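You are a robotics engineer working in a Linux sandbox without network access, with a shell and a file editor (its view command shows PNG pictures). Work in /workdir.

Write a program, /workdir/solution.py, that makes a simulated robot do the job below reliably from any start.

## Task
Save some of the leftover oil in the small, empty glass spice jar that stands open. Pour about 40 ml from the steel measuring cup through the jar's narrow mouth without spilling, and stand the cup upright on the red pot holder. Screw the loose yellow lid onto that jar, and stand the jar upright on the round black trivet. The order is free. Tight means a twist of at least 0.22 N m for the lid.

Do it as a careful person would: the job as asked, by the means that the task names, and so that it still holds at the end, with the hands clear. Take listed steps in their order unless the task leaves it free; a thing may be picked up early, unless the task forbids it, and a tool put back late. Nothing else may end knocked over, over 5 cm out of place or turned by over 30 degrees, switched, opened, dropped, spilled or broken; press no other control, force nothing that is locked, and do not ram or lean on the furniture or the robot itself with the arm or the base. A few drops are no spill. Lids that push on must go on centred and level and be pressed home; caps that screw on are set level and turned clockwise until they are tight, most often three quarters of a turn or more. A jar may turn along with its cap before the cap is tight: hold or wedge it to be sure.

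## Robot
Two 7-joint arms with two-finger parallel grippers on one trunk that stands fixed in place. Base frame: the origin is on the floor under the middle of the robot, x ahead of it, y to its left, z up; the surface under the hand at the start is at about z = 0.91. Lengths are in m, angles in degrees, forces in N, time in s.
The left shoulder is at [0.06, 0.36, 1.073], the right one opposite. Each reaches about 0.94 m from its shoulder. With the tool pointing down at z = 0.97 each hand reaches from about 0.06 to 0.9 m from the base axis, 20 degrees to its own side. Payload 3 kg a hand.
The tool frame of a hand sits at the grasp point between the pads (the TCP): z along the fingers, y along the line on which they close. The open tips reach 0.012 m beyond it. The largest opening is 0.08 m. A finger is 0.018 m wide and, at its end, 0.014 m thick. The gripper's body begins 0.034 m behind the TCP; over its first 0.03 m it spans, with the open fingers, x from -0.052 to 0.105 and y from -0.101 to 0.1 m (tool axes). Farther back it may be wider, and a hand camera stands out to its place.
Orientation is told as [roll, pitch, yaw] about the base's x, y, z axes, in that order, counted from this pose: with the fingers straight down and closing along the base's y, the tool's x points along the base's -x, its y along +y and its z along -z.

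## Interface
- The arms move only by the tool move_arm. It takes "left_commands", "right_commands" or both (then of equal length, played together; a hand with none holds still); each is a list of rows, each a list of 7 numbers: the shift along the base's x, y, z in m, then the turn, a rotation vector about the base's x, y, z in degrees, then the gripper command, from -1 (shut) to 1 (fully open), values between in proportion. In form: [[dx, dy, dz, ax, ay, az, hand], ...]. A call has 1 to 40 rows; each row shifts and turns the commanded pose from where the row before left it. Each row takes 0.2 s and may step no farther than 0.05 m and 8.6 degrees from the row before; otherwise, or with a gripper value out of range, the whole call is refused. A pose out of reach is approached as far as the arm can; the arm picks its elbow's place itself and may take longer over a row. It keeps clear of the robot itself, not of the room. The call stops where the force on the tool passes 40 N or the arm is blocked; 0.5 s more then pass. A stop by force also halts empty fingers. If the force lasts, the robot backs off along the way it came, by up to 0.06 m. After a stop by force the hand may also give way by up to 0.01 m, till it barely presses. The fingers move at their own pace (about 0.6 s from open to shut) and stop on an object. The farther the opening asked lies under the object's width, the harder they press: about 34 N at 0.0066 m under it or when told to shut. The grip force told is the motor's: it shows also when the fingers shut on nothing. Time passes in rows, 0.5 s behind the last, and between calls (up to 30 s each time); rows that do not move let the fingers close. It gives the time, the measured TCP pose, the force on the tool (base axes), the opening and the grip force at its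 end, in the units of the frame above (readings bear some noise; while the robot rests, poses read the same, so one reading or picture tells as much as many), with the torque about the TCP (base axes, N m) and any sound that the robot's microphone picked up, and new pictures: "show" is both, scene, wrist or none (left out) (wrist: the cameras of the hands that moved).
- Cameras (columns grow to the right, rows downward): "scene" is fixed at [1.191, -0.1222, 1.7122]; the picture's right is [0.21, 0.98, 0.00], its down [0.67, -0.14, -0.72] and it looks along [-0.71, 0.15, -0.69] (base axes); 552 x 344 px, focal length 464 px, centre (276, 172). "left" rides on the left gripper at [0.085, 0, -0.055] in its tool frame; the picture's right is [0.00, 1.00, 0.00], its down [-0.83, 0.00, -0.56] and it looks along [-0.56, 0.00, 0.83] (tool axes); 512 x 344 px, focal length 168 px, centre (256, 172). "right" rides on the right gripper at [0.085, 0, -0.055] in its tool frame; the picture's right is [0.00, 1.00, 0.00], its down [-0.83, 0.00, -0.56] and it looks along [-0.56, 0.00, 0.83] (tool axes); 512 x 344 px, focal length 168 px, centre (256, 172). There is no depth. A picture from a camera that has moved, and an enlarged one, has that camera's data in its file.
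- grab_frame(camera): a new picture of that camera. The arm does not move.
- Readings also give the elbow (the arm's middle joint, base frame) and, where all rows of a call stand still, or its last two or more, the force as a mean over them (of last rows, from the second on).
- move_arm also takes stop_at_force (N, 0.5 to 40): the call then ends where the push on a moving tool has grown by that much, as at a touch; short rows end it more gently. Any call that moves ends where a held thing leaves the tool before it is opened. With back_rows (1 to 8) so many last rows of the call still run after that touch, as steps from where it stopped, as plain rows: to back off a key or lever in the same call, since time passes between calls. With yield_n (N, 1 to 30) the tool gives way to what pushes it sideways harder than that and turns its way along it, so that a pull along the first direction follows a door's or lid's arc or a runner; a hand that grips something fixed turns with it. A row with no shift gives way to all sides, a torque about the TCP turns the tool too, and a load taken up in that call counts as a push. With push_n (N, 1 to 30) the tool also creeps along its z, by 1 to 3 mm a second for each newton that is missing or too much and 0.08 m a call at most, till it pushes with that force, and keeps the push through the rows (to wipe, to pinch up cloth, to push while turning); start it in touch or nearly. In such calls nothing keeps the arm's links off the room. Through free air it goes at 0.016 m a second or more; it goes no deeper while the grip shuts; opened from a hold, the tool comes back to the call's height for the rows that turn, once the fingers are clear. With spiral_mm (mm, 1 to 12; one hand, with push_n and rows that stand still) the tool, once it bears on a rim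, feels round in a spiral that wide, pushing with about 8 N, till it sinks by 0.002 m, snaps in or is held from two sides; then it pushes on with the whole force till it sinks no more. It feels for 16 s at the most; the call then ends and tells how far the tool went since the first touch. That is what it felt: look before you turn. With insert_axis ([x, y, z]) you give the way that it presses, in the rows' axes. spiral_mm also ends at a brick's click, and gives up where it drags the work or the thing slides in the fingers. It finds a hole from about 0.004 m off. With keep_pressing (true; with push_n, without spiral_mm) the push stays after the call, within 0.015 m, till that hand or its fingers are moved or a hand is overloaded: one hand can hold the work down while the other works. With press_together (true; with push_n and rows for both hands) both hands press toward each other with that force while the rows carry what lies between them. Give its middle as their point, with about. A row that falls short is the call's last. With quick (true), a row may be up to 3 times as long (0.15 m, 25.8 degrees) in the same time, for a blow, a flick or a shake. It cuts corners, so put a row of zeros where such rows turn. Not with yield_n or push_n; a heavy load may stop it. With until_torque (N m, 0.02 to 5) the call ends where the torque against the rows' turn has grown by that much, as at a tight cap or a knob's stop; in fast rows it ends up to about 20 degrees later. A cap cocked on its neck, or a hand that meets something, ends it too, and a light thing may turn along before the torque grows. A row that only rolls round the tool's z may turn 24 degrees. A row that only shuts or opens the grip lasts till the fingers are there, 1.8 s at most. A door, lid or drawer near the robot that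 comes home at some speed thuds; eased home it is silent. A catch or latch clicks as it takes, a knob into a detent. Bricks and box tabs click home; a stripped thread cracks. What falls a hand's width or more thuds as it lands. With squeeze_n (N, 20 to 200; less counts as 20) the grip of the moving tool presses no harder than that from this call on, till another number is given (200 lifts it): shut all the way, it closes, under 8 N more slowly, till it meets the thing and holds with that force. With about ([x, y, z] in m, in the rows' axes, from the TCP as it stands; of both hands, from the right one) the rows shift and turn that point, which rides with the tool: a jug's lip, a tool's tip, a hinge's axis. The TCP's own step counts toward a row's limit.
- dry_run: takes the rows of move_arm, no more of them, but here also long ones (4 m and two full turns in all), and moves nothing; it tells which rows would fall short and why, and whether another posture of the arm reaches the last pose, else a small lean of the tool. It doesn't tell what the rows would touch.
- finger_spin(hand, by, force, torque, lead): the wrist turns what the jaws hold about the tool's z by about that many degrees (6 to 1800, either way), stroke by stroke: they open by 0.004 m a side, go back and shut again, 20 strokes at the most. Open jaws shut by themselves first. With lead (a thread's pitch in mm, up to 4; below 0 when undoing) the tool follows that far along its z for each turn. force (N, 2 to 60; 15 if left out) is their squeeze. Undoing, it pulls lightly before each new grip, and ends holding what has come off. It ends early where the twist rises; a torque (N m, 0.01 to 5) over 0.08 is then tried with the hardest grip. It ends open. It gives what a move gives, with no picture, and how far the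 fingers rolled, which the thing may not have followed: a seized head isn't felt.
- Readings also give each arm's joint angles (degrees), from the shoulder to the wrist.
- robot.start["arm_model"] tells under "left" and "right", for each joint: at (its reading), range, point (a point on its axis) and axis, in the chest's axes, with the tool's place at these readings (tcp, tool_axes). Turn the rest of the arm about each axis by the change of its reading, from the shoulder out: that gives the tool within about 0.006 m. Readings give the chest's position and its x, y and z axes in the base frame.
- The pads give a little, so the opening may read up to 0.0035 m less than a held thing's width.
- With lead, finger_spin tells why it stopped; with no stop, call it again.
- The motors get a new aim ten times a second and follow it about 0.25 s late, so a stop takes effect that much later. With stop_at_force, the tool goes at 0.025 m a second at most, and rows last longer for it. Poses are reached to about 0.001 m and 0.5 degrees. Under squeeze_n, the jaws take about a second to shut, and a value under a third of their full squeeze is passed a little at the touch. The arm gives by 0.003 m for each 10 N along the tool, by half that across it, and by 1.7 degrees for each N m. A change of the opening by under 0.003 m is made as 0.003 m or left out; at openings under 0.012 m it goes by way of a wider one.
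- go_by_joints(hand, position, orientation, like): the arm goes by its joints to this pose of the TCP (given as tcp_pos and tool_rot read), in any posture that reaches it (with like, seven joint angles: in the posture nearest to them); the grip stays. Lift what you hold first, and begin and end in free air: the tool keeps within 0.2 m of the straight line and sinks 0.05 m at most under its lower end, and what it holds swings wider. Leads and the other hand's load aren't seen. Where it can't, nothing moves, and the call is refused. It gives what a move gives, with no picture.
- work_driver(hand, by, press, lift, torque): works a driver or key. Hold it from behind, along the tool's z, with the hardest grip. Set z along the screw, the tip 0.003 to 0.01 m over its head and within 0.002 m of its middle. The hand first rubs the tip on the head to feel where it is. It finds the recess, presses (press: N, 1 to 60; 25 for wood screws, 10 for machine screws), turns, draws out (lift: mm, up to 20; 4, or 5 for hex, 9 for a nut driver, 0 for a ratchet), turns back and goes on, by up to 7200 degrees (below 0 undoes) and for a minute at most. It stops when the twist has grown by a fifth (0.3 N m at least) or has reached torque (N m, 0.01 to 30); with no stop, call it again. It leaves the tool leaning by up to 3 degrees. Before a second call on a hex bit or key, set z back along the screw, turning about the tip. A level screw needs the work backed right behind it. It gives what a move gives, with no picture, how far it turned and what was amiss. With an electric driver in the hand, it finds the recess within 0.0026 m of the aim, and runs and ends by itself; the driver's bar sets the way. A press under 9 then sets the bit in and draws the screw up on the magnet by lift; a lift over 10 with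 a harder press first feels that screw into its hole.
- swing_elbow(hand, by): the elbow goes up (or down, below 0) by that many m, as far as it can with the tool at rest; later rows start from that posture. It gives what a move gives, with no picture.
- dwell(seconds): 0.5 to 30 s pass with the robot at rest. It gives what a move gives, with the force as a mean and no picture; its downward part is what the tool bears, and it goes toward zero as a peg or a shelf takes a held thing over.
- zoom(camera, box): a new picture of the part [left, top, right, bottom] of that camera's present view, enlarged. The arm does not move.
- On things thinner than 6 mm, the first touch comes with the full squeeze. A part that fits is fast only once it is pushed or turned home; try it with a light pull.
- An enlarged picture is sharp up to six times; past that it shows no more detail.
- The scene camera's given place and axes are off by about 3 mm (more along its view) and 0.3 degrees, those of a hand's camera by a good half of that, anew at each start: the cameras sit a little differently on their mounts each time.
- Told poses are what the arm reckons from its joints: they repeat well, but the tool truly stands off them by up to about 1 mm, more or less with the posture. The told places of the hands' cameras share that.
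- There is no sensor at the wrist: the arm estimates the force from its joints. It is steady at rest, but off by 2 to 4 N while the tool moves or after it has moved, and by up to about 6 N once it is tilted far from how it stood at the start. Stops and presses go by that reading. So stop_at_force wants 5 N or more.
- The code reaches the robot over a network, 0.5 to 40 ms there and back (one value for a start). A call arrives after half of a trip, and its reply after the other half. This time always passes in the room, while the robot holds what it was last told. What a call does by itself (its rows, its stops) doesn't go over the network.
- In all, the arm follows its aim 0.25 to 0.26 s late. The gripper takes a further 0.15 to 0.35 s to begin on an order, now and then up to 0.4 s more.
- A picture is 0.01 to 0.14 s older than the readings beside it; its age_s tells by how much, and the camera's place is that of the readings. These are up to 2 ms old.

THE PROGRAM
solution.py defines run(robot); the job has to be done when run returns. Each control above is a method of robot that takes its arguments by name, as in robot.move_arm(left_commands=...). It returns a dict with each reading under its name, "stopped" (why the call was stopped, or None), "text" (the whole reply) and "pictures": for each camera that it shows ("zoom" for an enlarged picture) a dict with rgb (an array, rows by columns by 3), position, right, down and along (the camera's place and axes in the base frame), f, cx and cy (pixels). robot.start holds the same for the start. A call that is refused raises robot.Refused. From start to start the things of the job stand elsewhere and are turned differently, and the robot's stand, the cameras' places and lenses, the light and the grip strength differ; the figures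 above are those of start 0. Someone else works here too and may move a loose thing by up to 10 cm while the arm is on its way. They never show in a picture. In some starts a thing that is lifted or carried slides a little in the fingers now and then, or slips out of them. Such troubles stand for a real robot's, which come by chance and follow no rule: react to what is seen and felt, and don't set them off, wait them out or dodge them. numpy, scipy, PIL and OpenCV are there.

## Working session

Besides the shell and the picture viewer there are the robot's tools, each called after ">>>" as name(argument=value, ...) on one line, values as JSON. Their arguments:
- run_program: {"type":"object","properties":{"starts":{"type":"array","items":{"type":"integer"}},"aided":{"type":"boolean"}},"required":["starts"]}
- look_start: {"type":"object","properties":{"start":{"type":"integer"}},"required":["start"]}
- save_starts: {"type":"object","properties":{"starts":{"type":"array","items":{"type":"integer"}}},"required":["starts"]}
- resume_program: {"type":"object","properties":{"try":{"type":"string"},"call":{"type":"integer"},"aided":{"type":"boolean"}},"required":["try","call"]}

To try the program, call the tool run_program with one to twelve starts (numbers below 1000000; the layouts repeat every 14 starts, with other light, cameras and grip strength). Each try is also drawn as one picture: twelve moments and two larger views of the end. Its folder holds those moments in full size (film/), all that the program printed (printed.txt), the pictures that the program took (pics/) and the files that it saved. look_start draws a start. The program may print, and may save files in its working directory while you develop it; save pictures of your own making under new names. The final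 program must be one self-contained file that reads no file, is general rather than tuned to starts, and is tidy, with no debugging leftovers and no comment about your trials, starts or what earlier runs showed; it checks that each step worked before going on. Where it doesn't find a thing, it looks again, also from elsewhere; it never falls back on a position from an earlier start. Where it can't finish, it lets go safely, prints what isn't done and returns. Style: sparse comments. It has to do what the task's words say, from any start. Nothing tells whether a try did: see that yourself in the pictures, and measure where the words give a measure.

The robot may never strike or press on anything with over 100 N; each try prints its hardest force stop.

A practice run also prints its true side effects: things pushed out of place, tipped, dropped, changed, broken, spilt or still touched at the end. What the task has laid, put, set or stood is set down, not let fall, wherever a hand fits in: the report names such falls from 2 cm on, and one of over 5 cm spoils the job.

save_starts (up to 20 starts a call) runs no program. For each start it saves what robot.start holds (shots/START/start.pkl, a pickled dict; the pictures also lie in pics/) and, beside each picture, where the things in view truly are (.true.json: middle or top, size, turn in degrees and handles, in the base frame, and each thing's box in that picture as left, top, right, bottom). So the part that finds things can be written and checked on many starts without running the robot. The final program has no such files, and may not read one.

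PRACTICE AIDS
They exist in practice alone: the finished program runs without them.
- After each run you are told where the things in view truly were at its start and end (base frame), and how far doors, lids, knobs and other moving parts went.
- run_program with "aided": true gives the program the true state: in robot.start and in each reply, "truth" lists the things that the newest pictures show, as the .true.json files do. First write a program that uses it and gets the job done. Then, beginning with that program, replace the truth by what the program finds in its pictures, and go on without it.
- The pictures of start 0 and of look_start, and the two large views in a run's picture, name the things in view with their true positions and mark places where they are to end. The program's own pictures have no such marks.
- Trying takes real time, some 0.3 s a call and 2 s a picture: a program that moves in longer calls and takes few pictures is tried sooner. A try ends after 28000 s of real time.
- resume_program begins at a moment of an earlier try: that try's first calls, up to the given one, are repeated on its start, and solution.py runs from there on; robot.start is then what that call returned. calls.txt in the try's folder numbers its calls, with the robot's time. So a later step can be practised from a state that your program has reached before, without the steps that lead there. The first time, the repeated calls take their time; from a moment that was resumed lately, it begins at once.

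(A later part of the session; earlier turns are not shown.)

```bash
cd /workdir; ls dev dev/parts; cat dev/mk.sh; cat dev/parts/10_base.py dev/parts/20_view.py dev/parts/30_survey.py
```

```text
dev:
base0.py
col.py
collect.py
cupg.py
debug.py
fing0.py
fing1.py
fing2.py
kin.py
kpour.py
meas.py
mk.sh
mv.py
o.txt
ov.py
p_pour.py
parts
r.py
sheet.py
sheet0.png
sheet1.png
sheet2.png
sheet3.png
show.py
src.py
t.png
t2.png
tcup.py
tfit.py
thandle.py
tile.py
tjar.py
toil.py
truth.py
tsurvey.py

dev/parts:
10_base.py
20_view.py
30_survey.py
40_fits.py
50_arm.py
60_bench.py
70_job.py
#!/bin/bash
cd /workdir; cat dev/parts/[0-9]*.py > dev/src.py
"""Pour 40 ml of oil into the spice jar, cap the jar and put cup and jar in their places.

The right hand works the cup and later holds the jar; the left hand works jar and lid.
Lengths are in m, angles in degrees, volumes in ml.
"""
import cv2
import numpy as np
from scipy.optimize import brentq, least_squares
from scipy.spatial.transform import Rotation

TABLE = 0.91
CLEAR_HEIGHT = 0.17
UP = np.array([0.0, 0.0, 1.0])

SHOULDER = {"left": np.array([0.06, 0.36]), "right": np.array([0.06, -0.36])}
FINGERS_DOWN = np.diag([-1.0, 1.0, -1.0])
CAMERA_PLACE = np.array([0.085, 0.0, -0.055])
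CAMERA_AXES = np.array([[0.0, 1.0, 0.0], [-0.8269, 0.0, -0.5623], [-0.5623, 0.0, 0.8269]])

CUP_RIM_R, CUP_RIM_Z = 0.0399, 0.051
HANDLE_WIDTH, HANDLE_Z = 0.017, 0.05
JAR_R, JAR_SHOULDER_Z, JAR_TOP_Z = 0.0213, 0.07, 0.1
LID_R, LID_Z = 0.0195, 0.018
TRIVET_R, TRIVET_Z = 0.09, 0.018
PAD_R, PAD_Z = 0.125, 0.012

CUP_GRIP, CUP_GRIP_Z = 0.065, 0.049
NECK_GRIP_Z, NECK_WIDTH = 0.092, 0.0345
LID_GRIP_Z, LID_WIDTH = 0.0145, 0.0383


class Trouble(Exception):
    """A step that cannot be finished."""


def turn(axis, degrees):
    return Rotation.from_rotvec(np.radians(degrees) * np.asarray(axis, float)).as_matrix()


def heading(degrees):
    a = np.radians(degrees)
    return np.stack([np.cos(a), np.sin(a), np.zeros_like(a)], -1)


def bearing(vector):
    return float(np.degrees(np.arctan2(vector[1], vector[0])))


def wrap(degrees):
    return (degrees + 180) % 360 - 180


def above(xy, height):
    return np.array([xy[0], xy[1], TABLE + height])


def apart(a, b):
    return float(np.hypot(a[0] - b[0], a[1] - b[1]))


# ---------------------------------------------------------------- pictures

class View:
    """A picture with its camera; colours are scaled so that the counter is (1, 1, 1)."""

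    def __init__(self, picture, position=None, white=(160.0, 160.0, 160.0)):
        self.rgb = picture["rgb"].astype(np.float32) / np.float32(white)
        self.axes = np.array([picture["right"], picture["down"], picture["along"]], float)
        self.position = np.array(picture["position"] if position is None else position, float)
        self.f = picture["f"]
        self.centre = np.array([picture["cx"], picture["cy"]])

    def project(self, points):
        d = (np.asarray(points) - self.position) @ self.axes.T
        return self.centre + self.f * d[..., :2] / np.maximum(d[..., 2:], 1e-3)

    def sample(self, points, image=None):
        """Values of the image at 3-D points; NaN outside the picture."""
        image = self.rgb if image is None else image
        uv = (self.project(points) - 0.5).astype(np.float32)
        rows = uv.reshape(-1, uv.shape[-2], 2)
        parts = [cv2.remap(image, rows[i:i + 30000], None, cv2.INTER_LINEAR, borderValue=(np.nan,) * 3)
                 for i in range(0, len(rows), 30000)]
        return np.concatenate(parts).reshape(uv.shape[:-1] + image.shape[2:])

    def hide_hand(self):
        """Blank what the hand's own open fingers and body may cover."""
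        slope = self.centre + self.f * np.array([
            [-1.6, 1.1], [-1.6, 0.8], [-1.2, 0.74], [-0.62, 0.23], [-0.35, 0.23], [-0.35, 0.58], [-0.66, 0.8],
            [0.66, 0.8], [0.35, 0.58], [0.35, 0.23], [0.62, 0.23], [1.2, 0.74], [1.6, 0.8], [1.6, 1.1]])
        mask = cv2.fillPoly(np.zeros(self.rgb.shape[:2], np.uint8), [np.int32(slope)], 1)
        self.rgb[mask > 0] = np.nan
        return self

    @property
    def light(self):
        return np.log(self.rgb.mean(2) + 0.05)

    @property
    def yellow(self):
        r, g, b = np.moveaxis(self.rgb, 2, 0)
        return (np.minimum(r, g) - b) / (g + 0.05)

    @property
    def red(self):
        r, g, b = np.moveaxis(self.rgb, 2, 0)
        return (r - np.maximum(g, b)) / (r + 0.05)

    @property
    def edges(self):
        smooth = cv2.GaussianBlur(self.light, (3, 3), 0.6)
        return np.hypot(cv2.Sobel(smooth, cv2.CV_32F, 1, 0), cv2.Sobel(smooth, cv2.CV_32F, 0, 1)) / 8


def counter_colour(picture):
    view = View(picture, white=(1, 1, 1)).hide_hand()
    spots = np.stack(np.meshgrid(np.linspace(0.45, 0.8, 40), np.linspace(-0.2, 0.3, 40), [TABLE]), -1)
    return np.nanmedian(view.sample(spots.reshape(40, 40, 3)).reshape(-1, 3), axis=0)


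def camera_offset(picture, opening):
    """Where a hand camera sits off its drawing, from the edges of the dark finger pads."""
    lines = []
    for s in (-1, 1):
        y = s * (opening / 2 + np.array([0.0091, 0.0075, 0.003, 0.008]))
        lines += [([0.009, y[0], -0.002], [0.009, y[0], 0.009], [0, s, 0]),
                  ([0.006, y[1], -0.0062], [-0.005, y[1], -0.0062], [0, s, 0]),
                  ([0.009, y[2], 0.0094], [0.009, y[3], 0.0094], [0, 0, 1.8])]
    first, last, outward = np.array(lines).transpose(1, 0, 2)[:, :, None]
    points = first + (last - first) * np.linspace(0, 1, 10)[:, None]
    view = View(picture, CAMERA_PLACE)
    view.axes = CAMERA_AXES
    root = np.sqrt(view.rgb.mean(2))
    offset = np.zeros(3)
    for step, n, image, reach in ((7e-4, 9, view.light, 8e-4), (2e-4, 4, root, 5e-4), (5e-5, 4, root, 5e-4)):
        steps = np.arange(-n, n + 1) * step
        tries = offset + np.stack(np.meshgrid(steps, steps, steps), -1).reshape(-1, 3)
        seen = points - tries[:, None, None]
        rise = (view.sample(seen + reach * outward, image) - view.sample(seen - reach * outward, image)).mean(-1)
        offset = tries[np.argmax((np.sign(rise) * np.sqrt(abs(rise))).sum(1))]
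    return offset


# ---------------------------------------------------------------- overview of the counter

CELL = 0.0025
GRID = np.stack(np.meshgrid(np.arange(0.22, 0.98, CELL), np.arange(-0.62, 0.62, CELL), indexing="ij"), -1)


def plan_view(view, image, height):
    return view.sample(np.dstack([GRID, np.full(GRID.shape[:2], TABLE + height)]), image)


def shifted(plan, offset):
    move = np.float32([[1, 0, -offset[1] / CELL], [0, 1, -offset[0] / CELL]])
    return cv2.warpAffine(plan, move, plan.shape[::-1], borderValue=np.nan)


def known_mean(values, share=0.5):
    values = np.asarray(values)
    count = np.isfinite(values).sum(0)
    return np.where(count >= max(1, share * len(values)), np.nansum(values, 0) / np.maximum(count, 1), np.nan)


def band_mean(plan, inner, outer):
    n = int(outer / CELL)
    radius = np.hypot(*np.mgrid[-n:n + 1, -n:n + 1]) * CELL
    kernel = ((radius >= inner) & (radius <= outer)).astype(np.float32)
    kernel /= kernel.sum()
    known = cv2.filter2D(np.isfinite(plan).astype(np.float32), -1, kernel, borderType=cv2.BORDER_CONSTANT)
    total = cv2.filter2D(np.nan_to_num(plan), -1, kernel, borderType=cv2.BORDER_CONSTANT)
    return np.where(known > 0.6, total / np.maximum(known, 0.1), np.nan).astype(np.float32)


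def lid_score(view):
    yellow = np.clip(plan_view(view, view.yellow, LID_Z - 0.004), 0, 0.35) / 0.35
    return band_mean(yellow, 0, 0.015) - 2 * band_mean(yellow, 0.03, 0.04)


def pad_score(view):
    red = np.clip(plan_view(view, view.red, PAD_Z) * 5 - 1, 0, 1)
    return band_mean(red, 0, 0.1) - band_mean(red, 0.13, 0.15)


def trivet_score(view):
    light = cv2.GaussianBlur(plan_view(view, view.light, TRIVET_Z), (3, 3), 1)
    steps = [shifted(light, (TRIVET_R + 0.007) * u) - shifted(light, (TRIVET_R - 0.005) * u)
             for u in heading(np.arange(0, 360, 12.0))]
    colour = plan_view(view, np.maximum(view.red, view.yellow), TRIVET_Z)
    return known_mean(np.tanh(np.array(steps) / 0.3)) - 2 * band_mean(np.maximum(colour, 0), 0, 0.08)


def cup_score(view):
    light = plan_view(view, view.light, CUP_RIM_Z)
    dx, dy = cv2.Sobel(light, cv2.CV_32F, 0, 1) / 8, cv2.Sobel(light, cv2.CV_32F, 1, 0) / 8
    rim = []
    for u in heading(np.arange(0, 360, 10.0)):
        across = cv2.dilate(abs(dx * u[0] + dy * u[1]) - 1.5 * abs(dx * u[1] - dy * u[0]), np.ones((2, 2)))
        rim.append(shifted(np.where(np.isfinite(dx), np.tanh(across / 0.04), np.nan), CUP_RIM_R * u + CELL / 2))
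    oil = band_mean(np.clip(plan_view(view, view.yellow, CUP_RIM_Z), 0, 0.2) / 0.2, 0, 0.035)
    return 0.8 * known_mean(rim, 0.6) + 0.4 * np.minimum(oil, 0.5)


def jar_score(view):
    """A slim column of glass edges, with plain counter to both sides and no colour in it."""
    edges = view.edges
    plain = np.nanmedian(plan_view(view, edges, 0)[(abs(GRID - [0.62, 0]) < [0.2, 0.3]).all(-1)])
    busy = np.tanh(np.maximum(edges - 2 * plain, 0) / 0.025)
    away = GRID - view.position[:2]
    side = away[..., ::-1] * [1, -1] / np.maximum(np.linalg.norm(away, axis=-1, keepdims=True), 1e-6)
    levels = [band_mean(plan_view(view, busy, h), 0, 0.02) for h in (0.02, 0.055, 0.075, 0.095)]
    beside = [view.sample(np.dstack([GRID + s * side, np.full(GRID.shape[:2], TABLE + h)]), busy)
              for s in (-0.04, -0.033, 0.033, 0.04) for h in (0.02, 0.04, 0.06, 0.08, 0.1)]
    colour = band_mean(plan_view(view, np.maximum(view.yellow, view.red), 0.095), 0, 0.018)
    column = np.average(levels, 0, [1, 1, 2, 2]) + 0.5 * np.minimum(np.min(levels, 0), 0.4)
    return column - 1.5 * known_mean(beside) - 3 * np.maximum(colour - 0.05, 0)


SCORES = {"lid": lid_score, "pad": pad_score, "trivet": trivet_score, "cup": cup_score, "jar": jar_score}


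def candidates(name, views, near=None):
    """The likeliest places of a thing, as (score, xy), on which the views agree."""
    scores = np.array([SCORES[name](view) for view in views])
    seen = np.isfinite(scores).sum(0)
    weakest = np.where(np.isfinite(scores), scores, np.inf).min(0)
    total = np.nan_to_num((known_mean(scores, 0) + weakest) / 2 * np.where(seen > 1, 1, 0.7), nan=-1)
    total[(GRID[..., 0] < 0.3) | (GRID[..., 0] > 0.92) | (abs(GRID[..., 1]) > 0.5)] = -1
    if near is not None:
        total[np.linalg.norm(GRID - near[:2], axis=-1) > 0.13] = -1
    found = []
    for _ in range(3):
        best = np.unravel_index(np.argmax(total), total.shape)
        found.append((float(total[best]), GRID[best].copy()))
        total[np.linalg.norm(GRID - GRID[best], axis=-1) < 0.05] = -1
    return found
```

```bash
cd /workdir; cat dev/parts/40_fits.py dev/parts/50_arm.py
```

```text
# ---------------------------------------------------------------- close looks

BEARINGS = np.arange(0, 360, 0.5)
RING = heading(np.arange(0, 360, 4.0))
JAR_SHAPE = np.array([[JAR_R, 0.002], [JAR_R, JAR_SHOULDER_Z], [0.018, 0.075], [0.018, 0.081], [0.0168, 0.083],
                      [0.0168, 0.097], [0.016, JAR_TOP_Z]])
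LID_SHAPE = np.array([[LID_R, 0.0], [LID_R, LID_Z - 0.002], [LID_R - 0.0015, LID_Z]])
HANDLE_SHAPE = np.array([[0.045, 0.008], [0.075, 0.0084], [0.095, 0.0094], [0.112, 0.0103], [0.117, 0.0095]])


def search(score, centre, reach, step, axes=np.eye(3)[:2]):
    """The best score on a grid around a centre, and where it is."""
    ticks = np.arange(-round(reach / step), round(reach / step) + 1) * step
    tries = centre + np.stack(np.meshgrid(*[ticks] * len(axes)), -1).reshape(-1, len(axes)) @ axes
    scores = np.nan_to_num(np.concatenate([score(part) for part in np.array_split(tries, len(tries) // 2000 + 1)]))
    return float(scores.max()), tries[np.argmax(scores)]


def contrast(view, image, points, across):
    return view.sample(points + across, image) - view.sample(points - across, image)


def outline(view, shape, foot):
    """Points on the outline of an upright round thing, counted from its foot, and their normals."""
    z = np.union1d(shape[:, 1], np.arange(shape[0, 1], shape[-1, 1], 0.005))
    r = np.interp(z, shape[:, 1], shape[:, 0])
    scale = 1 / (view.position[2] - foot[2] - z)
    centres = (foot - view.position)[:2] * scale[:, None]
    flat = centres[:, None] + (r * scale)[:, None, None] * RING[:, :2]
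    covered = (np.linalg.norm(flat[:, :, None] - centres, axis=-1) < r * scale * 0.9995).any(-1)
    level, spoke = np.nonzero(~covered)
    return r[level, None] * RING[spoke] + z[level, None] * UP, RING[spoke]


def fit_outline(view, image, shape, foot, reach, lowest=0.0):
    """Where the image rises most evenly across the outline: how well, from 0 to 1, and the foot."""
    for reach, step, width in ((reach, 1e-3, 1e-3), (2e-3, 4e-4, 7e-4), (6e-4, 1e-4, 5e-4)):
        offsets, normals = outline(view, shape, foot)
        offsets, across = offsets[offsets[:, 2] >= lowest], width * normals[offsets[:, 2] >= lowest]
        quality, foot = search(
            lambda feet: known_mean(np.tanh(4 * contrast(view, image, feet[:, None] + offsets, across).T), 0.4),
            foot, reach, step)
    return quality, foot


def fit_jar(view, foot, reach=0.015):
    return fit_outline(view, view.light, JAR_SHAPE, foot, reach, lowest=0.058)


def fit_lid(view, foot, reach=0.015):
    return fit_outline(view, -view.yellow, LID_SHAPE, foot, reach)


def fit_cup(view, foot, reach=0.015):
    light, rim = view.light, CUP_RIM_R * RING + CUP_RIM_Z * UP

    def score(feet):
        points = feet[:, None] + rim
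        edges = [abs(contrast(view, light, points - inset * RING, 7e-4 * RING)) for inset in (0, 0.0012)]
        return known_mean(np.tanh(sum(edges).T / 0.4))

    return search(score, search(score, foot, reach, 1e-3)[1], 1.5e-3, 2.5e-4)


def handle_scores(view, foot):
    """For each bearing from the cup, how well the handle's sides, root and print are seen there."""
    light = view.light

    def patch(lengths, widths):
        lengths, widths = np.broadcast_arrays(lengths, widths)
        points = np.multiply.outer(lengths, heading(BEARINGS)) + np.multiply.outer(widths, heading(BEARINGS + 90))
        return view.sample(foot + HANDLE_Z * UP + points, light)

    lengths = np.linspace(0.047, 0.116, 36).reshape(9, 4)
    half = np.interp(lengths, *HANDLE_SHAPE.T)
    sides = []
    for s in (-1, 1):
        steps = np.diff([patch(lengths, s * (half + out)).mean(1) for out in (-0.0016, 0, 0.0016)], axis=0)
        sides.append(known_mean(np.tanh(abs(steps).sum(0) / 0.15), 0.3))
    rings = np.arange(0.0415, 0.048, 0.001)[:, None]
    bend, *beside = (np.ptp(patch(rings, off + np.linspace(-0.005, 0.005, 6)).mean(1), axis=0) for off in (0, -0.015, 0.015))
    letters, *blank = (abs(np.diff(patch(np.arange(a, b, 0.0015)[:, None], [-0.002, 0, 0.002]), axis=0)).mean((0, 1))
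                       for a, b in ((0.067, 0.098), (0.052, 0.064), (0.102, 0.114)))
    cues = [*sides, np.minimum(*sides), np.tanh((bend - np.minimum(*beside)) / 0.3),
            np.tanh(np.maximum(letters - np.fmax(*blank), 0) / 0.04)]
    return np.nan_to_num(cues).mean(0)
# ---------------------------------------------------------------- arms

def orientation(yaw, lean=(0, 0, 0)):
    """Fingers down, turned by yaw, then leant by a level rotation vector."""
    return turn(lean, 1) @ turn(UP, yaw) @ FINGERS_DOWN


def lean_toward(direction, degrees):
    """The lean that swings the finger tips toward a level direction."""
    return degrees * heading(direction - 90.0)


def rows_between(poses, grip):
    """Rows through poses; the robot takes them to 0.1 mm and 0.01 degrees, so remainders are carried on."""
    (place, frame), rows = poses[0], []
    for next_place, next_frame in poses[1:]:
        step = np.round(next_place - place, 4)
        swing = np.round(Rotation.from_matrix(next_frame @ frame.T).as_rotvec(degrees=True), 2)
        place, frame = place + step, turn(swing, 1) @ frame
        rows.append([*step.tolist(), *swing.tolist(), grip])
    return rows


def hand_gap(place, yaw, point):
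    """How far a point lies outside the plan of the hand's body."""
    x, y = (orientation(yaw).T @ (above(point, 0) - above(place, 0)))[:2]
    return float(np.hypot(max(0, -0.052 - x, x - 0.105), max(0, abs(y) - 0.101)))


class Arm:
    def __init__(self, robot, side, readings):
        self.robot, self.side, self.readings = robot, side, readings
        self.sign = 1 if side == "left" else -1
        self.grip = 1.0
        self.mount = CAMERA_PLACE
        self.white = (160.0, 160.0, 160.0)

    def read(self, name):
        return np.array(self.readings[f"{self.side}_{name}"])

    @property
    def place(self):
        return self.read("tcp_pos")

    @property
    def frame(self):
        return Rotation.from_euler("xyz", self.read("tool_rot"), degrees=True).as_matrix() @ FINGERS_DOWN

    @property
    def lean(self):
        along = self.frame[:, 2]
        return lean_toward(bearing(along), np.degrees(np.arccos(np.clip(-along[2], -1, 1))))

    @property
    def yaw(self):
        """Counted through whole turns, as the last joint stands."""
        twist = bearing(-(turn(self.lean, -1) @ self.frame)[:, 0])
        rough = self.outward(self.place) + self.sign * self.read("joint angles")[6]
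        return rough + wrap(twist - rough)

    def outward(self, place):
        return bearing(place[:2] - SHOULDER[self.side])

    def middle_yaw(self, place):
        return self.outward(place) - 45 * self.sign

    def easy_yaw(self, place):
        return float(np.clip(self.yaw, self.middle_yaw(place) - 115, self.middle_yaw(place) + 115))

    def reach(self, place):
        return apart(place, SHOULDER[self.side])

    def call(self, control, **arguments):
        reply = getattr(self.robot, control)(**arguments)
        self.readings.update(reply)
        return reply

    def play(self, rows, **options):
        for first in range(0, len(rows), 40):
            reply = self.call("move_arm", **{f"{self.side}_commands": rows[first:first + 40]}, **options)
            if reply["stopped"]:
                break
        return reply

    def route(self, goals, step, swing):
        """Poses from here through goals of (place, yaw, lean), no more than a step and a swing apart."""
        now = (self.place, self.yaw, self.lean)
        poses = [(self.place, self.frame)]
        for goal in goals:
            change = [np.asarray(b, float) - a for a, b in zip(now, goal)]
            turning = np.hypot(change[1], np.linalg.norm(change[2]))
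            count = int(max(1, np.ceil(np.linalg.norm(change[0]) / step), np.ceil(turning / swing)))
            for share in np.arange(1, count + 1) / count:
                place, yaw, lean = (a + share * d for a, d in zip(now, change))
                poses.append((place, orientation(yaw, lean)))
            now = [np.asarray(b, float) for b in goal]
        return poses

    def can(self, *goals):
        rows = rows_between(self.route(goals, 0.2, 40), self.grip)
        reply = self.robot.dry_run(**{f"{self.side}_commands": rows[:40]})
        return "fall short" not in reply["text"]

    def go(self, place=None, yaw=None, lean=(0, 0, 0), step=0.035, swing=7.0, **options):
        goal = (self.place if place is None else place, self.yaw if yaw is None else yaw, lean)
        return self.play(rows_between(self.route([goal], step, swing), self.grip), **options)

    def move(self, place=None, yaw=None, lean=(0, 0, 0), **options):
        """A move through free air that has to arrive."""
        place, yaw = self.place if place is None else place, self.yaw if yaw is None else yaw
        for _ in range(3):
            if self.go(place, yaw, lean, **options)["stopped"]:
                break
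            if np.linalg.norm(self.place - place) < 0.002:
                return
        if np.linalg.norm(self.place - place) > 0.006 or abs(self.yaw - yaw) > 3:
            raise Trouble(f"the {self.side} hand did not get where it should")

    def travel(self, place, yaw, lean=(0, 0, 0), **options):
        """Up, across and down, over everything on the counter."""
        if self.place[2] < TABLE + CLEAR_HEIGHT - 0.005:
            self.move(above(self.place, CLEAR_HEIGHT), lean=self.lean, **options)
        if place[2] < TABLE + CLEAR_HEIGHT:
            self.move(above(place, CLEAR_HEIGHT), yaw, lean, **options)
        self.move(place, yaw, lean, **options)

    def park(self):
        place = np.array([0.33, 0.52 * self.sign, 1.3])
        if np.linalg.norm(self.place - place) > 0.02:
            self.travel(place, self.easy_yaw(place))

    def hover(self, point, height, nadir=False):
        """Stand over a point with the fingers or, for nadir, with the camera."""
        yaw = self.outward(point) - 160 * self.sign if nadir and self.reach(point) > 0.6 else self.easy_yaw(point)
        place = above(point, height) + nadir * CAMERA_PLACE[0] * heading(yaw)
        self.travel(place - max(0, self.reach(place) - 0.7) * heading(self.outward(place)), yaw)

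    def lower(self, height, force=7):
        """Down to a height or to a touch; True if nothing was touched."""
        return not self.shift((TABLE + height - self.place[2]) * UP, step=0.005, stop_at_force=force)["stopped"]

    def shift(self, by, step=0.01, **options):
        count = int(max(1, np.ceil(np.linalg.norm(by) / step)))
        poses = [(place, FINGERS_DOWN) for place in np.linspace(np.zeros(3), by, count + 1)]
        return self.play(rows_between(poses, self.grip), **options)

    def open_to(self, opening):
        self.grip = float(np.clip(opening / 0.04 - 1, -1, 1))
        self.shift(np.zeros(3))
        return float(self.read("width"))

    def holds(self, width):
        return self.grip < 0 and abs(float(self.read("width")) - width) < 0.003

    def view_of(self, picture):
        axes = np.array([picture["right"], picture["down"], picture["along"]])
        return View(picture, self.place + axes.T @ CAMERA_AXES @ self.mount, self.white)

    def picture(self):
        return self.call("grab_frame", camera=self.side)["pictures"][self.side]

    def look(self, point=None, radius=None):
        """A picture; given a point, enlarged to show that radius around it."""
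        if point is None:
            return self.view_of(self.picture())
        seen = CAMERA_AXES @ (self.frame.T @ (point - self.place) - self.mount)
        corners = seen + radius * heading(np.arange(0, 360, 30.0)) @ self.frame @ CAMERA_AXES.T
        lens = self.robot.start["pictures"][self.side]
        size = np.array(lens["rgb"].shape[1::-1])
        uv = [lens["cx"], lens["cy"]] + lens["f"] * corners[:, :2] / np.maximum(corners[:, 2:], 0.01)
        half = np.clip(np.ptp(uv, axis=0) / 2, size / 12, size / 2)
        middle = np.clip((uv.min(0) + uv.max(0)) / 2, half, size - half)
        box = np.clip([*(middle - half), *(middle + half)], 0, [*size, *size])
        return self.view_of(self.call("zoom", camera=self.side, box=box.tolist())["pictures"]["zoom"])

    def calibrate(self):
        picture = self.picture()
        self.mount = CAMERA_PLACE + camera_offset(picture, float(self.read("width")))
        self.white = counter_colour(picture)
        return self.view_of(picture).hide_hand()
```

```bash
cd /workdir; cat dev/parts/60_bench.py dev/parts/70_job.py dev/debug.py dev/p_pour.py
```

```text
# ---------------------------------------------------------------- finding things

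OVERLOOKS = [(0.45, 0.2, 0), (0.52, -0.02, 0), (0.5, 0.3, 40), (0.6, 0.12, -60)]


class Bench:
    """Both arms, and where the things were seen last."""

    def __init__(self, robot):
        readings = dict(robot.start)
        self.left, self.right = Arm(robot, "left", readings), Arm(robot, "right", readings)
        self.where = {}
        self.handle_votes = np.zeros(len(BEARINGS))

    @property
    def handle(self):
        return float(BEARINGS[np.argmax(self.handle_votes)])

    def note_cup(self, view, foot):
        """Glare can hide the handle in one view, so views count together while the cup stays put."""
        kept = 0.7 if apart(foot, self.where["cup"]) < 0.004 else 0
        self.handle_votes = kept * self.handle_votes + handle_scores(view, foot)
        self.where["cup"] = foot

    def overlook(self, arm, x, y, yaw):
        arm.travel(np.array([x, y * arm.sign, 1.3]), yaw * arm.sign)

    def survey(self):
        for arm in (self.left, self.right):
            self.overlook(arm, *OVERLOOKS[0])
        views = [self.left.calibrate(), self.right.calibrate()]
        self.where = {name: above(candidates(name, views)[0][1], 0) for name in SCORES}

    def guesses(self, arm, name):
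        yield self.where[name]
        yield above(candidates(name, [arm.look().hide_hand()], near=self.where[name])[0][1], 0)
        for pair in (OVERLOOKS[:2], OVERLOOKS[2:]):
            views = []
            for spot in pair:
                self.overlook(arm, *spot)
                views.append(arm.look().hide_hand())
            yield from (above(xy, 0) for _, xy in candidates(name, views))

    def inspect(self, arm, name, guess):
        """A close look at where a thing should be; its foot, or None."""
        if name in ("pad", "trivet"):
            arm.hover(guess, 0.26)
            score, xy = candidates(name, [arm.look().hide_hand()], near=guess)[0]
            return above(xy, 0) if score > 0.3 else None
        fit, height, radius = {"jar": (fit_jar, 0.08, 0.05), "lid": (fit_lid, LID_Z, 0.05),
                               "cup": (fit_cup, CUP_RIM_Z, 0.14)}[name]
        for _ in range(2):
            arm.hover(guess, 0.24 if name == "cup" else 0.2, nadir=name != "cup")
            view = arm.look(above(guess, height), radius)
            quality, foot = fit(view, guess, 0.04)
            if quality > 0.45 and apart(foot, guess) < 0.015:
                break
            guess = foot
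        if quality < (0.65 if name == "cup" else 0.45):
            return None
        if name == "cup":
            self.note_cup(view, foot)
        return foot

    def find(self, arm, name):
        (self.right if arm is self.left else self.left).park()
        for guess in self.guesses(arm, name):
            foot = self.inspect(arm, name, guess)
            if foot is not None:
                self.where[name] = foot
                return foot
        raise Trouble(f"the {name} was not found")
# ---------------------------------------------------------------- the job

class Job(Bench):
    def __init__(self, robot):
        super().__init__(robot)
        self.lying = {"cup", "lid"}
        self.poured = False

    def cup_grip(self):
        return self.where["cup"] + CUP_GRIP * heading(self.handle)

    def low_things(self):
        """Discs of (middle, radius, height) for what is in the jar's way."""
        discs = [(self.where["trivet"], TRIVET_R, TRIVET_Z), (self.where["pad"], PAD_R, PAD_Z)]
        if "lid" in self.lying:
            discs.append((self.where["lid"], LID_R, LID_Z))
        if "cup" in self.lying:
            discs += [(self.where["cup"] + along * heading(self.handle), radius, CUP_RIM_Z)
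                      for along, radius in ((0, CUP_RIM_R), (0.06, 0.015), (0.085, 0.015), (0.11, 0.018))]
        return discs

    def suits_jar(self, spot, margin=0.0):
        """Whether all that is left to do can be done with the jar there."""
        reach = self.right.reach(spot) + margin
        pourable = reach < 0.69 or (reach < 0.84 and spot[0] - margin > 0.62)
        crowds_cup = hand_gap(self.cup_grip(), self.handle, spot) < JAR_R + 0.012 + margin
        crowds_lid = apart(spot, self.where["lid"]) < 0.086 + margin
        return (self.left.reach(spot) + margin < 0.745 and (pourable or self.poured)
                and not (crowds_cup and "cup" in self.lying) and not (crowds_lid and "lid" in self.lying))

    def free_spot(self):
        """A good place for the jar, by a short and low way, and how high it has to be lifted for it."""
        middles, radii, heights = map(np.array, zip(*self.low_things()))
        choices = []
        for xy in np.mgrid[0.51:0.72:0.01, -0.15:0.26:0.01].reshape(2, -1).T:
            way = np.linspace(self.where["jar"], above(xy, 0), 40)
            gaps = np.linalg.norm(way[:, None] - middles, axis=-1) - radii - JAR_R
            if gaps[-1].min() > 0.03 and self.suits_jar(way[-1], 0.025):
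                lift = 0.006 + heights[gaps.min(0) < 0.012].max(initial=0)
                choices.append((apart(way[0], xy) + 6 * lift, way[-1], lift))
        if not choices:
            raise Trouble("there is no room for the jar")
        return min(choices, key=lambda choice: choice[0])[1:]

    def take_jar(self):
        arm, foot = self.left, self.where["jar"]
        outward = arm.outward(foot)
        slant = np.clip((arm.reach(foot) - 0.72) * 220, 0, 40)
        yaw, lean = outward - 180 if slant else arm.easy_yaw(foot), lean_toward(outward, slant)
        back = -orientation(yaw, lean)[:, 2]
        arm.open_to(0.08)
        arm.travel(above(foot, NECK_GRIP_Z) + 0.09 * back, yaw, lean)
        for distance in (0.04, 0.0):
            quality, foot = fit_jar(arm.look(above(foot, 0.085), 0.05), foot)
            if quality < 0.45 or arm.go(above(foot, NECK_GRIP_Z) + distance * back, yaw, lean, step=0.005,
                                        stop_at_force=7)["stopped"]:
                return False
        arm.open_to(0)
        return arm.holds(NECK_WIDTH)

    def make_room(self):
        """Move the jar, if it stands badly for the work."""
        arm = self.left
        for _ in range(5):
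            if self.suits_jar(self.where["jar"]):
                return
            self.find(arm, "jar")
            spot, lift = self.free_spot()
            if self.take_jar():
                arm.shift(lift * UP, step=0.003)
                if not arm.go(above(spot, NECK_GRIP_Z + lift), lean=arm.lean, step=0.008, stop_at_force=10)["stopped"]:
                    arm.lower(NECK_GRIP_Z - 0.004, force=5)
                self.where["jar"] = above(arm.place, 0)
            arm.open_to(0.08)
            arm.shift(-0.05 * arm.frame[:, 2])
            self.find(arm, "jar")
        raise Trouble("the jar could not be moved to a good place")

    def take_cup(self):
        arm = self.right
        for _ in range(5):
            self.find(arm, "cup")
            self.make_room()
            self.left.park()
            arm.open_to(0.05)
            if self.reach_for_cup():
                arm.open_to(0)
                if arm.holds(HANDLE_WIDTH):
                    self.lying.discard("cup")
                    return
                arm.open_to(0.05)
        raise Trouble("the cup could not be taken")

    def reach_for_cup(self):
        arm = self.right
        middle = arm.middle_yaw(self.cup_grip())
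        yaw = middle + wrap(self.handle - middle)
        arm.travel(above(self.cup_grip(), CLEAR_HEIGHT), yaw)
        for height in (0.085, CUP_GRIP_Z):
            view = arm.look(above(self.cup_grip(), CUP_RIM_Z), 0.12)
            quality, foot = fit_cup(view, self.where["cup"], 0.03)
            if quality < 0.65:
                return False
            self.note_cup(view, foot)
            if abs(wrap(self.handle - yaw)) > 20 or not self.suits_jar(self.where["jar"]):
                return False
            yaw += wrap(self.handle - yaw)
            arm.move(above(self.cup_grip(), arm.place[2] - TABLE), yaw)
            if not arm.lower(height):
                return False
        quality, foot = fit_cup(arm.look(), self.where["cup"], 0.01)
        return quality > 0.6 and apart(foot, self.where["cup"]) < 0.005


# ================= development hooks
import pickle as _pickle, time as _time
from PIL import Image as _Image
_logf = open('log.txt', 'w')
np.set_printoptions(precision=4, suppress=True, linewidth=200)
def log(*a): print(*a, file=_logf, flush=True)
_count = [0]
def keep(view, name, **extra):
    _count[0] += 1
    white = getattr(view, '_white', 160.0)
    d = dict(rgb=np.uint8(np.clip(np.nan_to_num(view.rgb) * white + .5, 0, 255)), white=white, right=view.axes[0], down=view.axes[1], along=view.axes[2],
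             position=view.position, f=view.f, cx=view.centre[0], cy=view.centre[1], **extra)
    _pickle.dump(d, open(f'{_count[0]:03d}_{name}.pkl', 'wb'))
_vi = View.__init__
def _vinit(self, picture, position=None, white=(160.0, 160.0, 160.0)):
    _vi(self, picture, position, white); self._white = np.float32(white)
View.__init__ = _vinit
def true_now(readings):
    T = {}
    for t in readings.get('truth', []):
        if 'centre' not in t: continue
        n = {'measuring cup': 'cup', 'paprika jar': 'jar', 'pot holder': 'pad'}.get(t['name'], t['name'])
        if n == 'lid' and t['centre'][1] < -0.3: continue
        if n in ('cup', 'jar', 'pad', 'lid', 'trivet'): T[n] = t
    return T
import inspect as _inspect
_look = Arm.look
_ARM = {}
def _look_kept(self, point=None, radius=None):
    v = _look(self, point, radius); _ARM[self.side] = self
    name = _inspect.stack()[1].function
    keep(v, f'{self.side[0]}_{name}', point=point, place=self.place, frame=self.frame, mount=self.mount, yaw=self.yaw, truth=true_now(self.readings))
    log(f'[{_count[0]:03d}] t={self.readings["time"]:.0f} look {self.side} {name} at', self.place, f'yaw {self.yaw:.0f}', {k: t['centre'] + [t['yaw'], t['tilt']] for k, t in true_now(self.readings).items() if k in ('cup', 'jar', 'lid')})
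    return v
Arm.look = _look_kept
def _logged(f):
    def g(*a, **k):
        r = f(*a, **k); log('     ', f.__name__, [x for x in a if isinstance(x, (str, float, int))], '->', r); return r
    return g
for _n in [n for n in globals() if n.startswith('fit_') and n != 'fit_outline'] + ['candidates']: globals()[_n] = _logged(globals()[_n])
_call = Arm.call
def _call_logged(self, control, **k):
    r = _call(self, control, **k)
    extra = [l for l in r['text'].split('\n') if any(w in l.lower() for w in ('sound', 'heard', 'thud', 'click', 'crack', 'short', 'left the', 'slid'))]
    if r['stopped'] or extra: log('   !!', self.side, control, r['stopped'], extra, self.place, self.read('width'))
    return r
Arm.call = _call_logged
def _traced(cls, n):
    f = getattr(cls, n)
    def g(self, *a, **k):
        log('>>', n, [x for x in a if isinstance(x, (str, float, int))]); r = f(self, *a, **k); log('<<', n, r); return r
    setattr(cls, n, g)
for _n in ('find', 'free_spot', 'take_jar', 'make_room', 'take_cup', 'reach_for_cup'):
    if hasattr(Job, _n): _traced(Job, _n)
def run(robot):
    j=Job(robot); j.survey(); log(j.where); j.find(j.left,'jar'); j.take_cup()
    a=j.right; Lh=j.left; jar=j.where['jar']
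    def shut(): a.look()
    shut(); a.shift(0.01*UP,step=0.003); a.look()
    al=a.outward(jar); yaw=al-30 if a.reach(jar)<0.69 else al+180; far=yaw+90
    lip=np.array([CUP_GRIP,-0.039,-0.001])
    def pp(phi):
        ln=lean_toward(far,phi); hh=min(0.065,0.005+0.014/np.tan(np.radians(max(phi,1))))
        return above(jar,0.1+hh)+0.003*heading(far)-orientation(yaw,ln)@lip,yaw,ln
    phi=[0]
    def tilt(to,st):
        P=[pp(x) for x in np.linspace(phi[0],to,int(np.ceil(abs(to-phi[0])/st))+1)]; phi[0]=to
        a.play(rows_between([(p,orientation(y,l)) for p,y,l in P],a.grip))
        log('tilt',to,np.linalg.norm(a.lean),(a.place-pp(to)[0])*1e3,a.read('joint angles')); v=a.look()
    def rest(): robot.dwell(seconds=4); a.look()
    def nadir():
        Lh.hover(jar,0.2,True); Lh.look(above(jar,0.06),0.045)
        for h in(0.125,0.105,0.085): Lh.move(above(Lh.place,h)); Lh.look(above(jar,0.05),0.03)
        Lh.park()
    first=42
    for end in (56,64,73):
        a.travel(*pp(0),step=0.012,swing=3.5); a.look()
        for to in((15,25,32,38,42) if first==42 else (30,42,first)): tilt(to,1.5)
        for to in np.linspace(first,end,4)[1:]: tilt(to,0.1 if robot.start['right_tcp_pos'][0]*1e4%2<1 else 0.1)
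        rest()
        for to in(end-4,end-10,0): tilt(to,1.0)
        a.travel(np.array([0.5,-0.27,1.08]),a.easy_yaw(np.array([0.5,-0.27,1.08])),step=0.012,swing=3.5)
        nadir(); first=end-3
```

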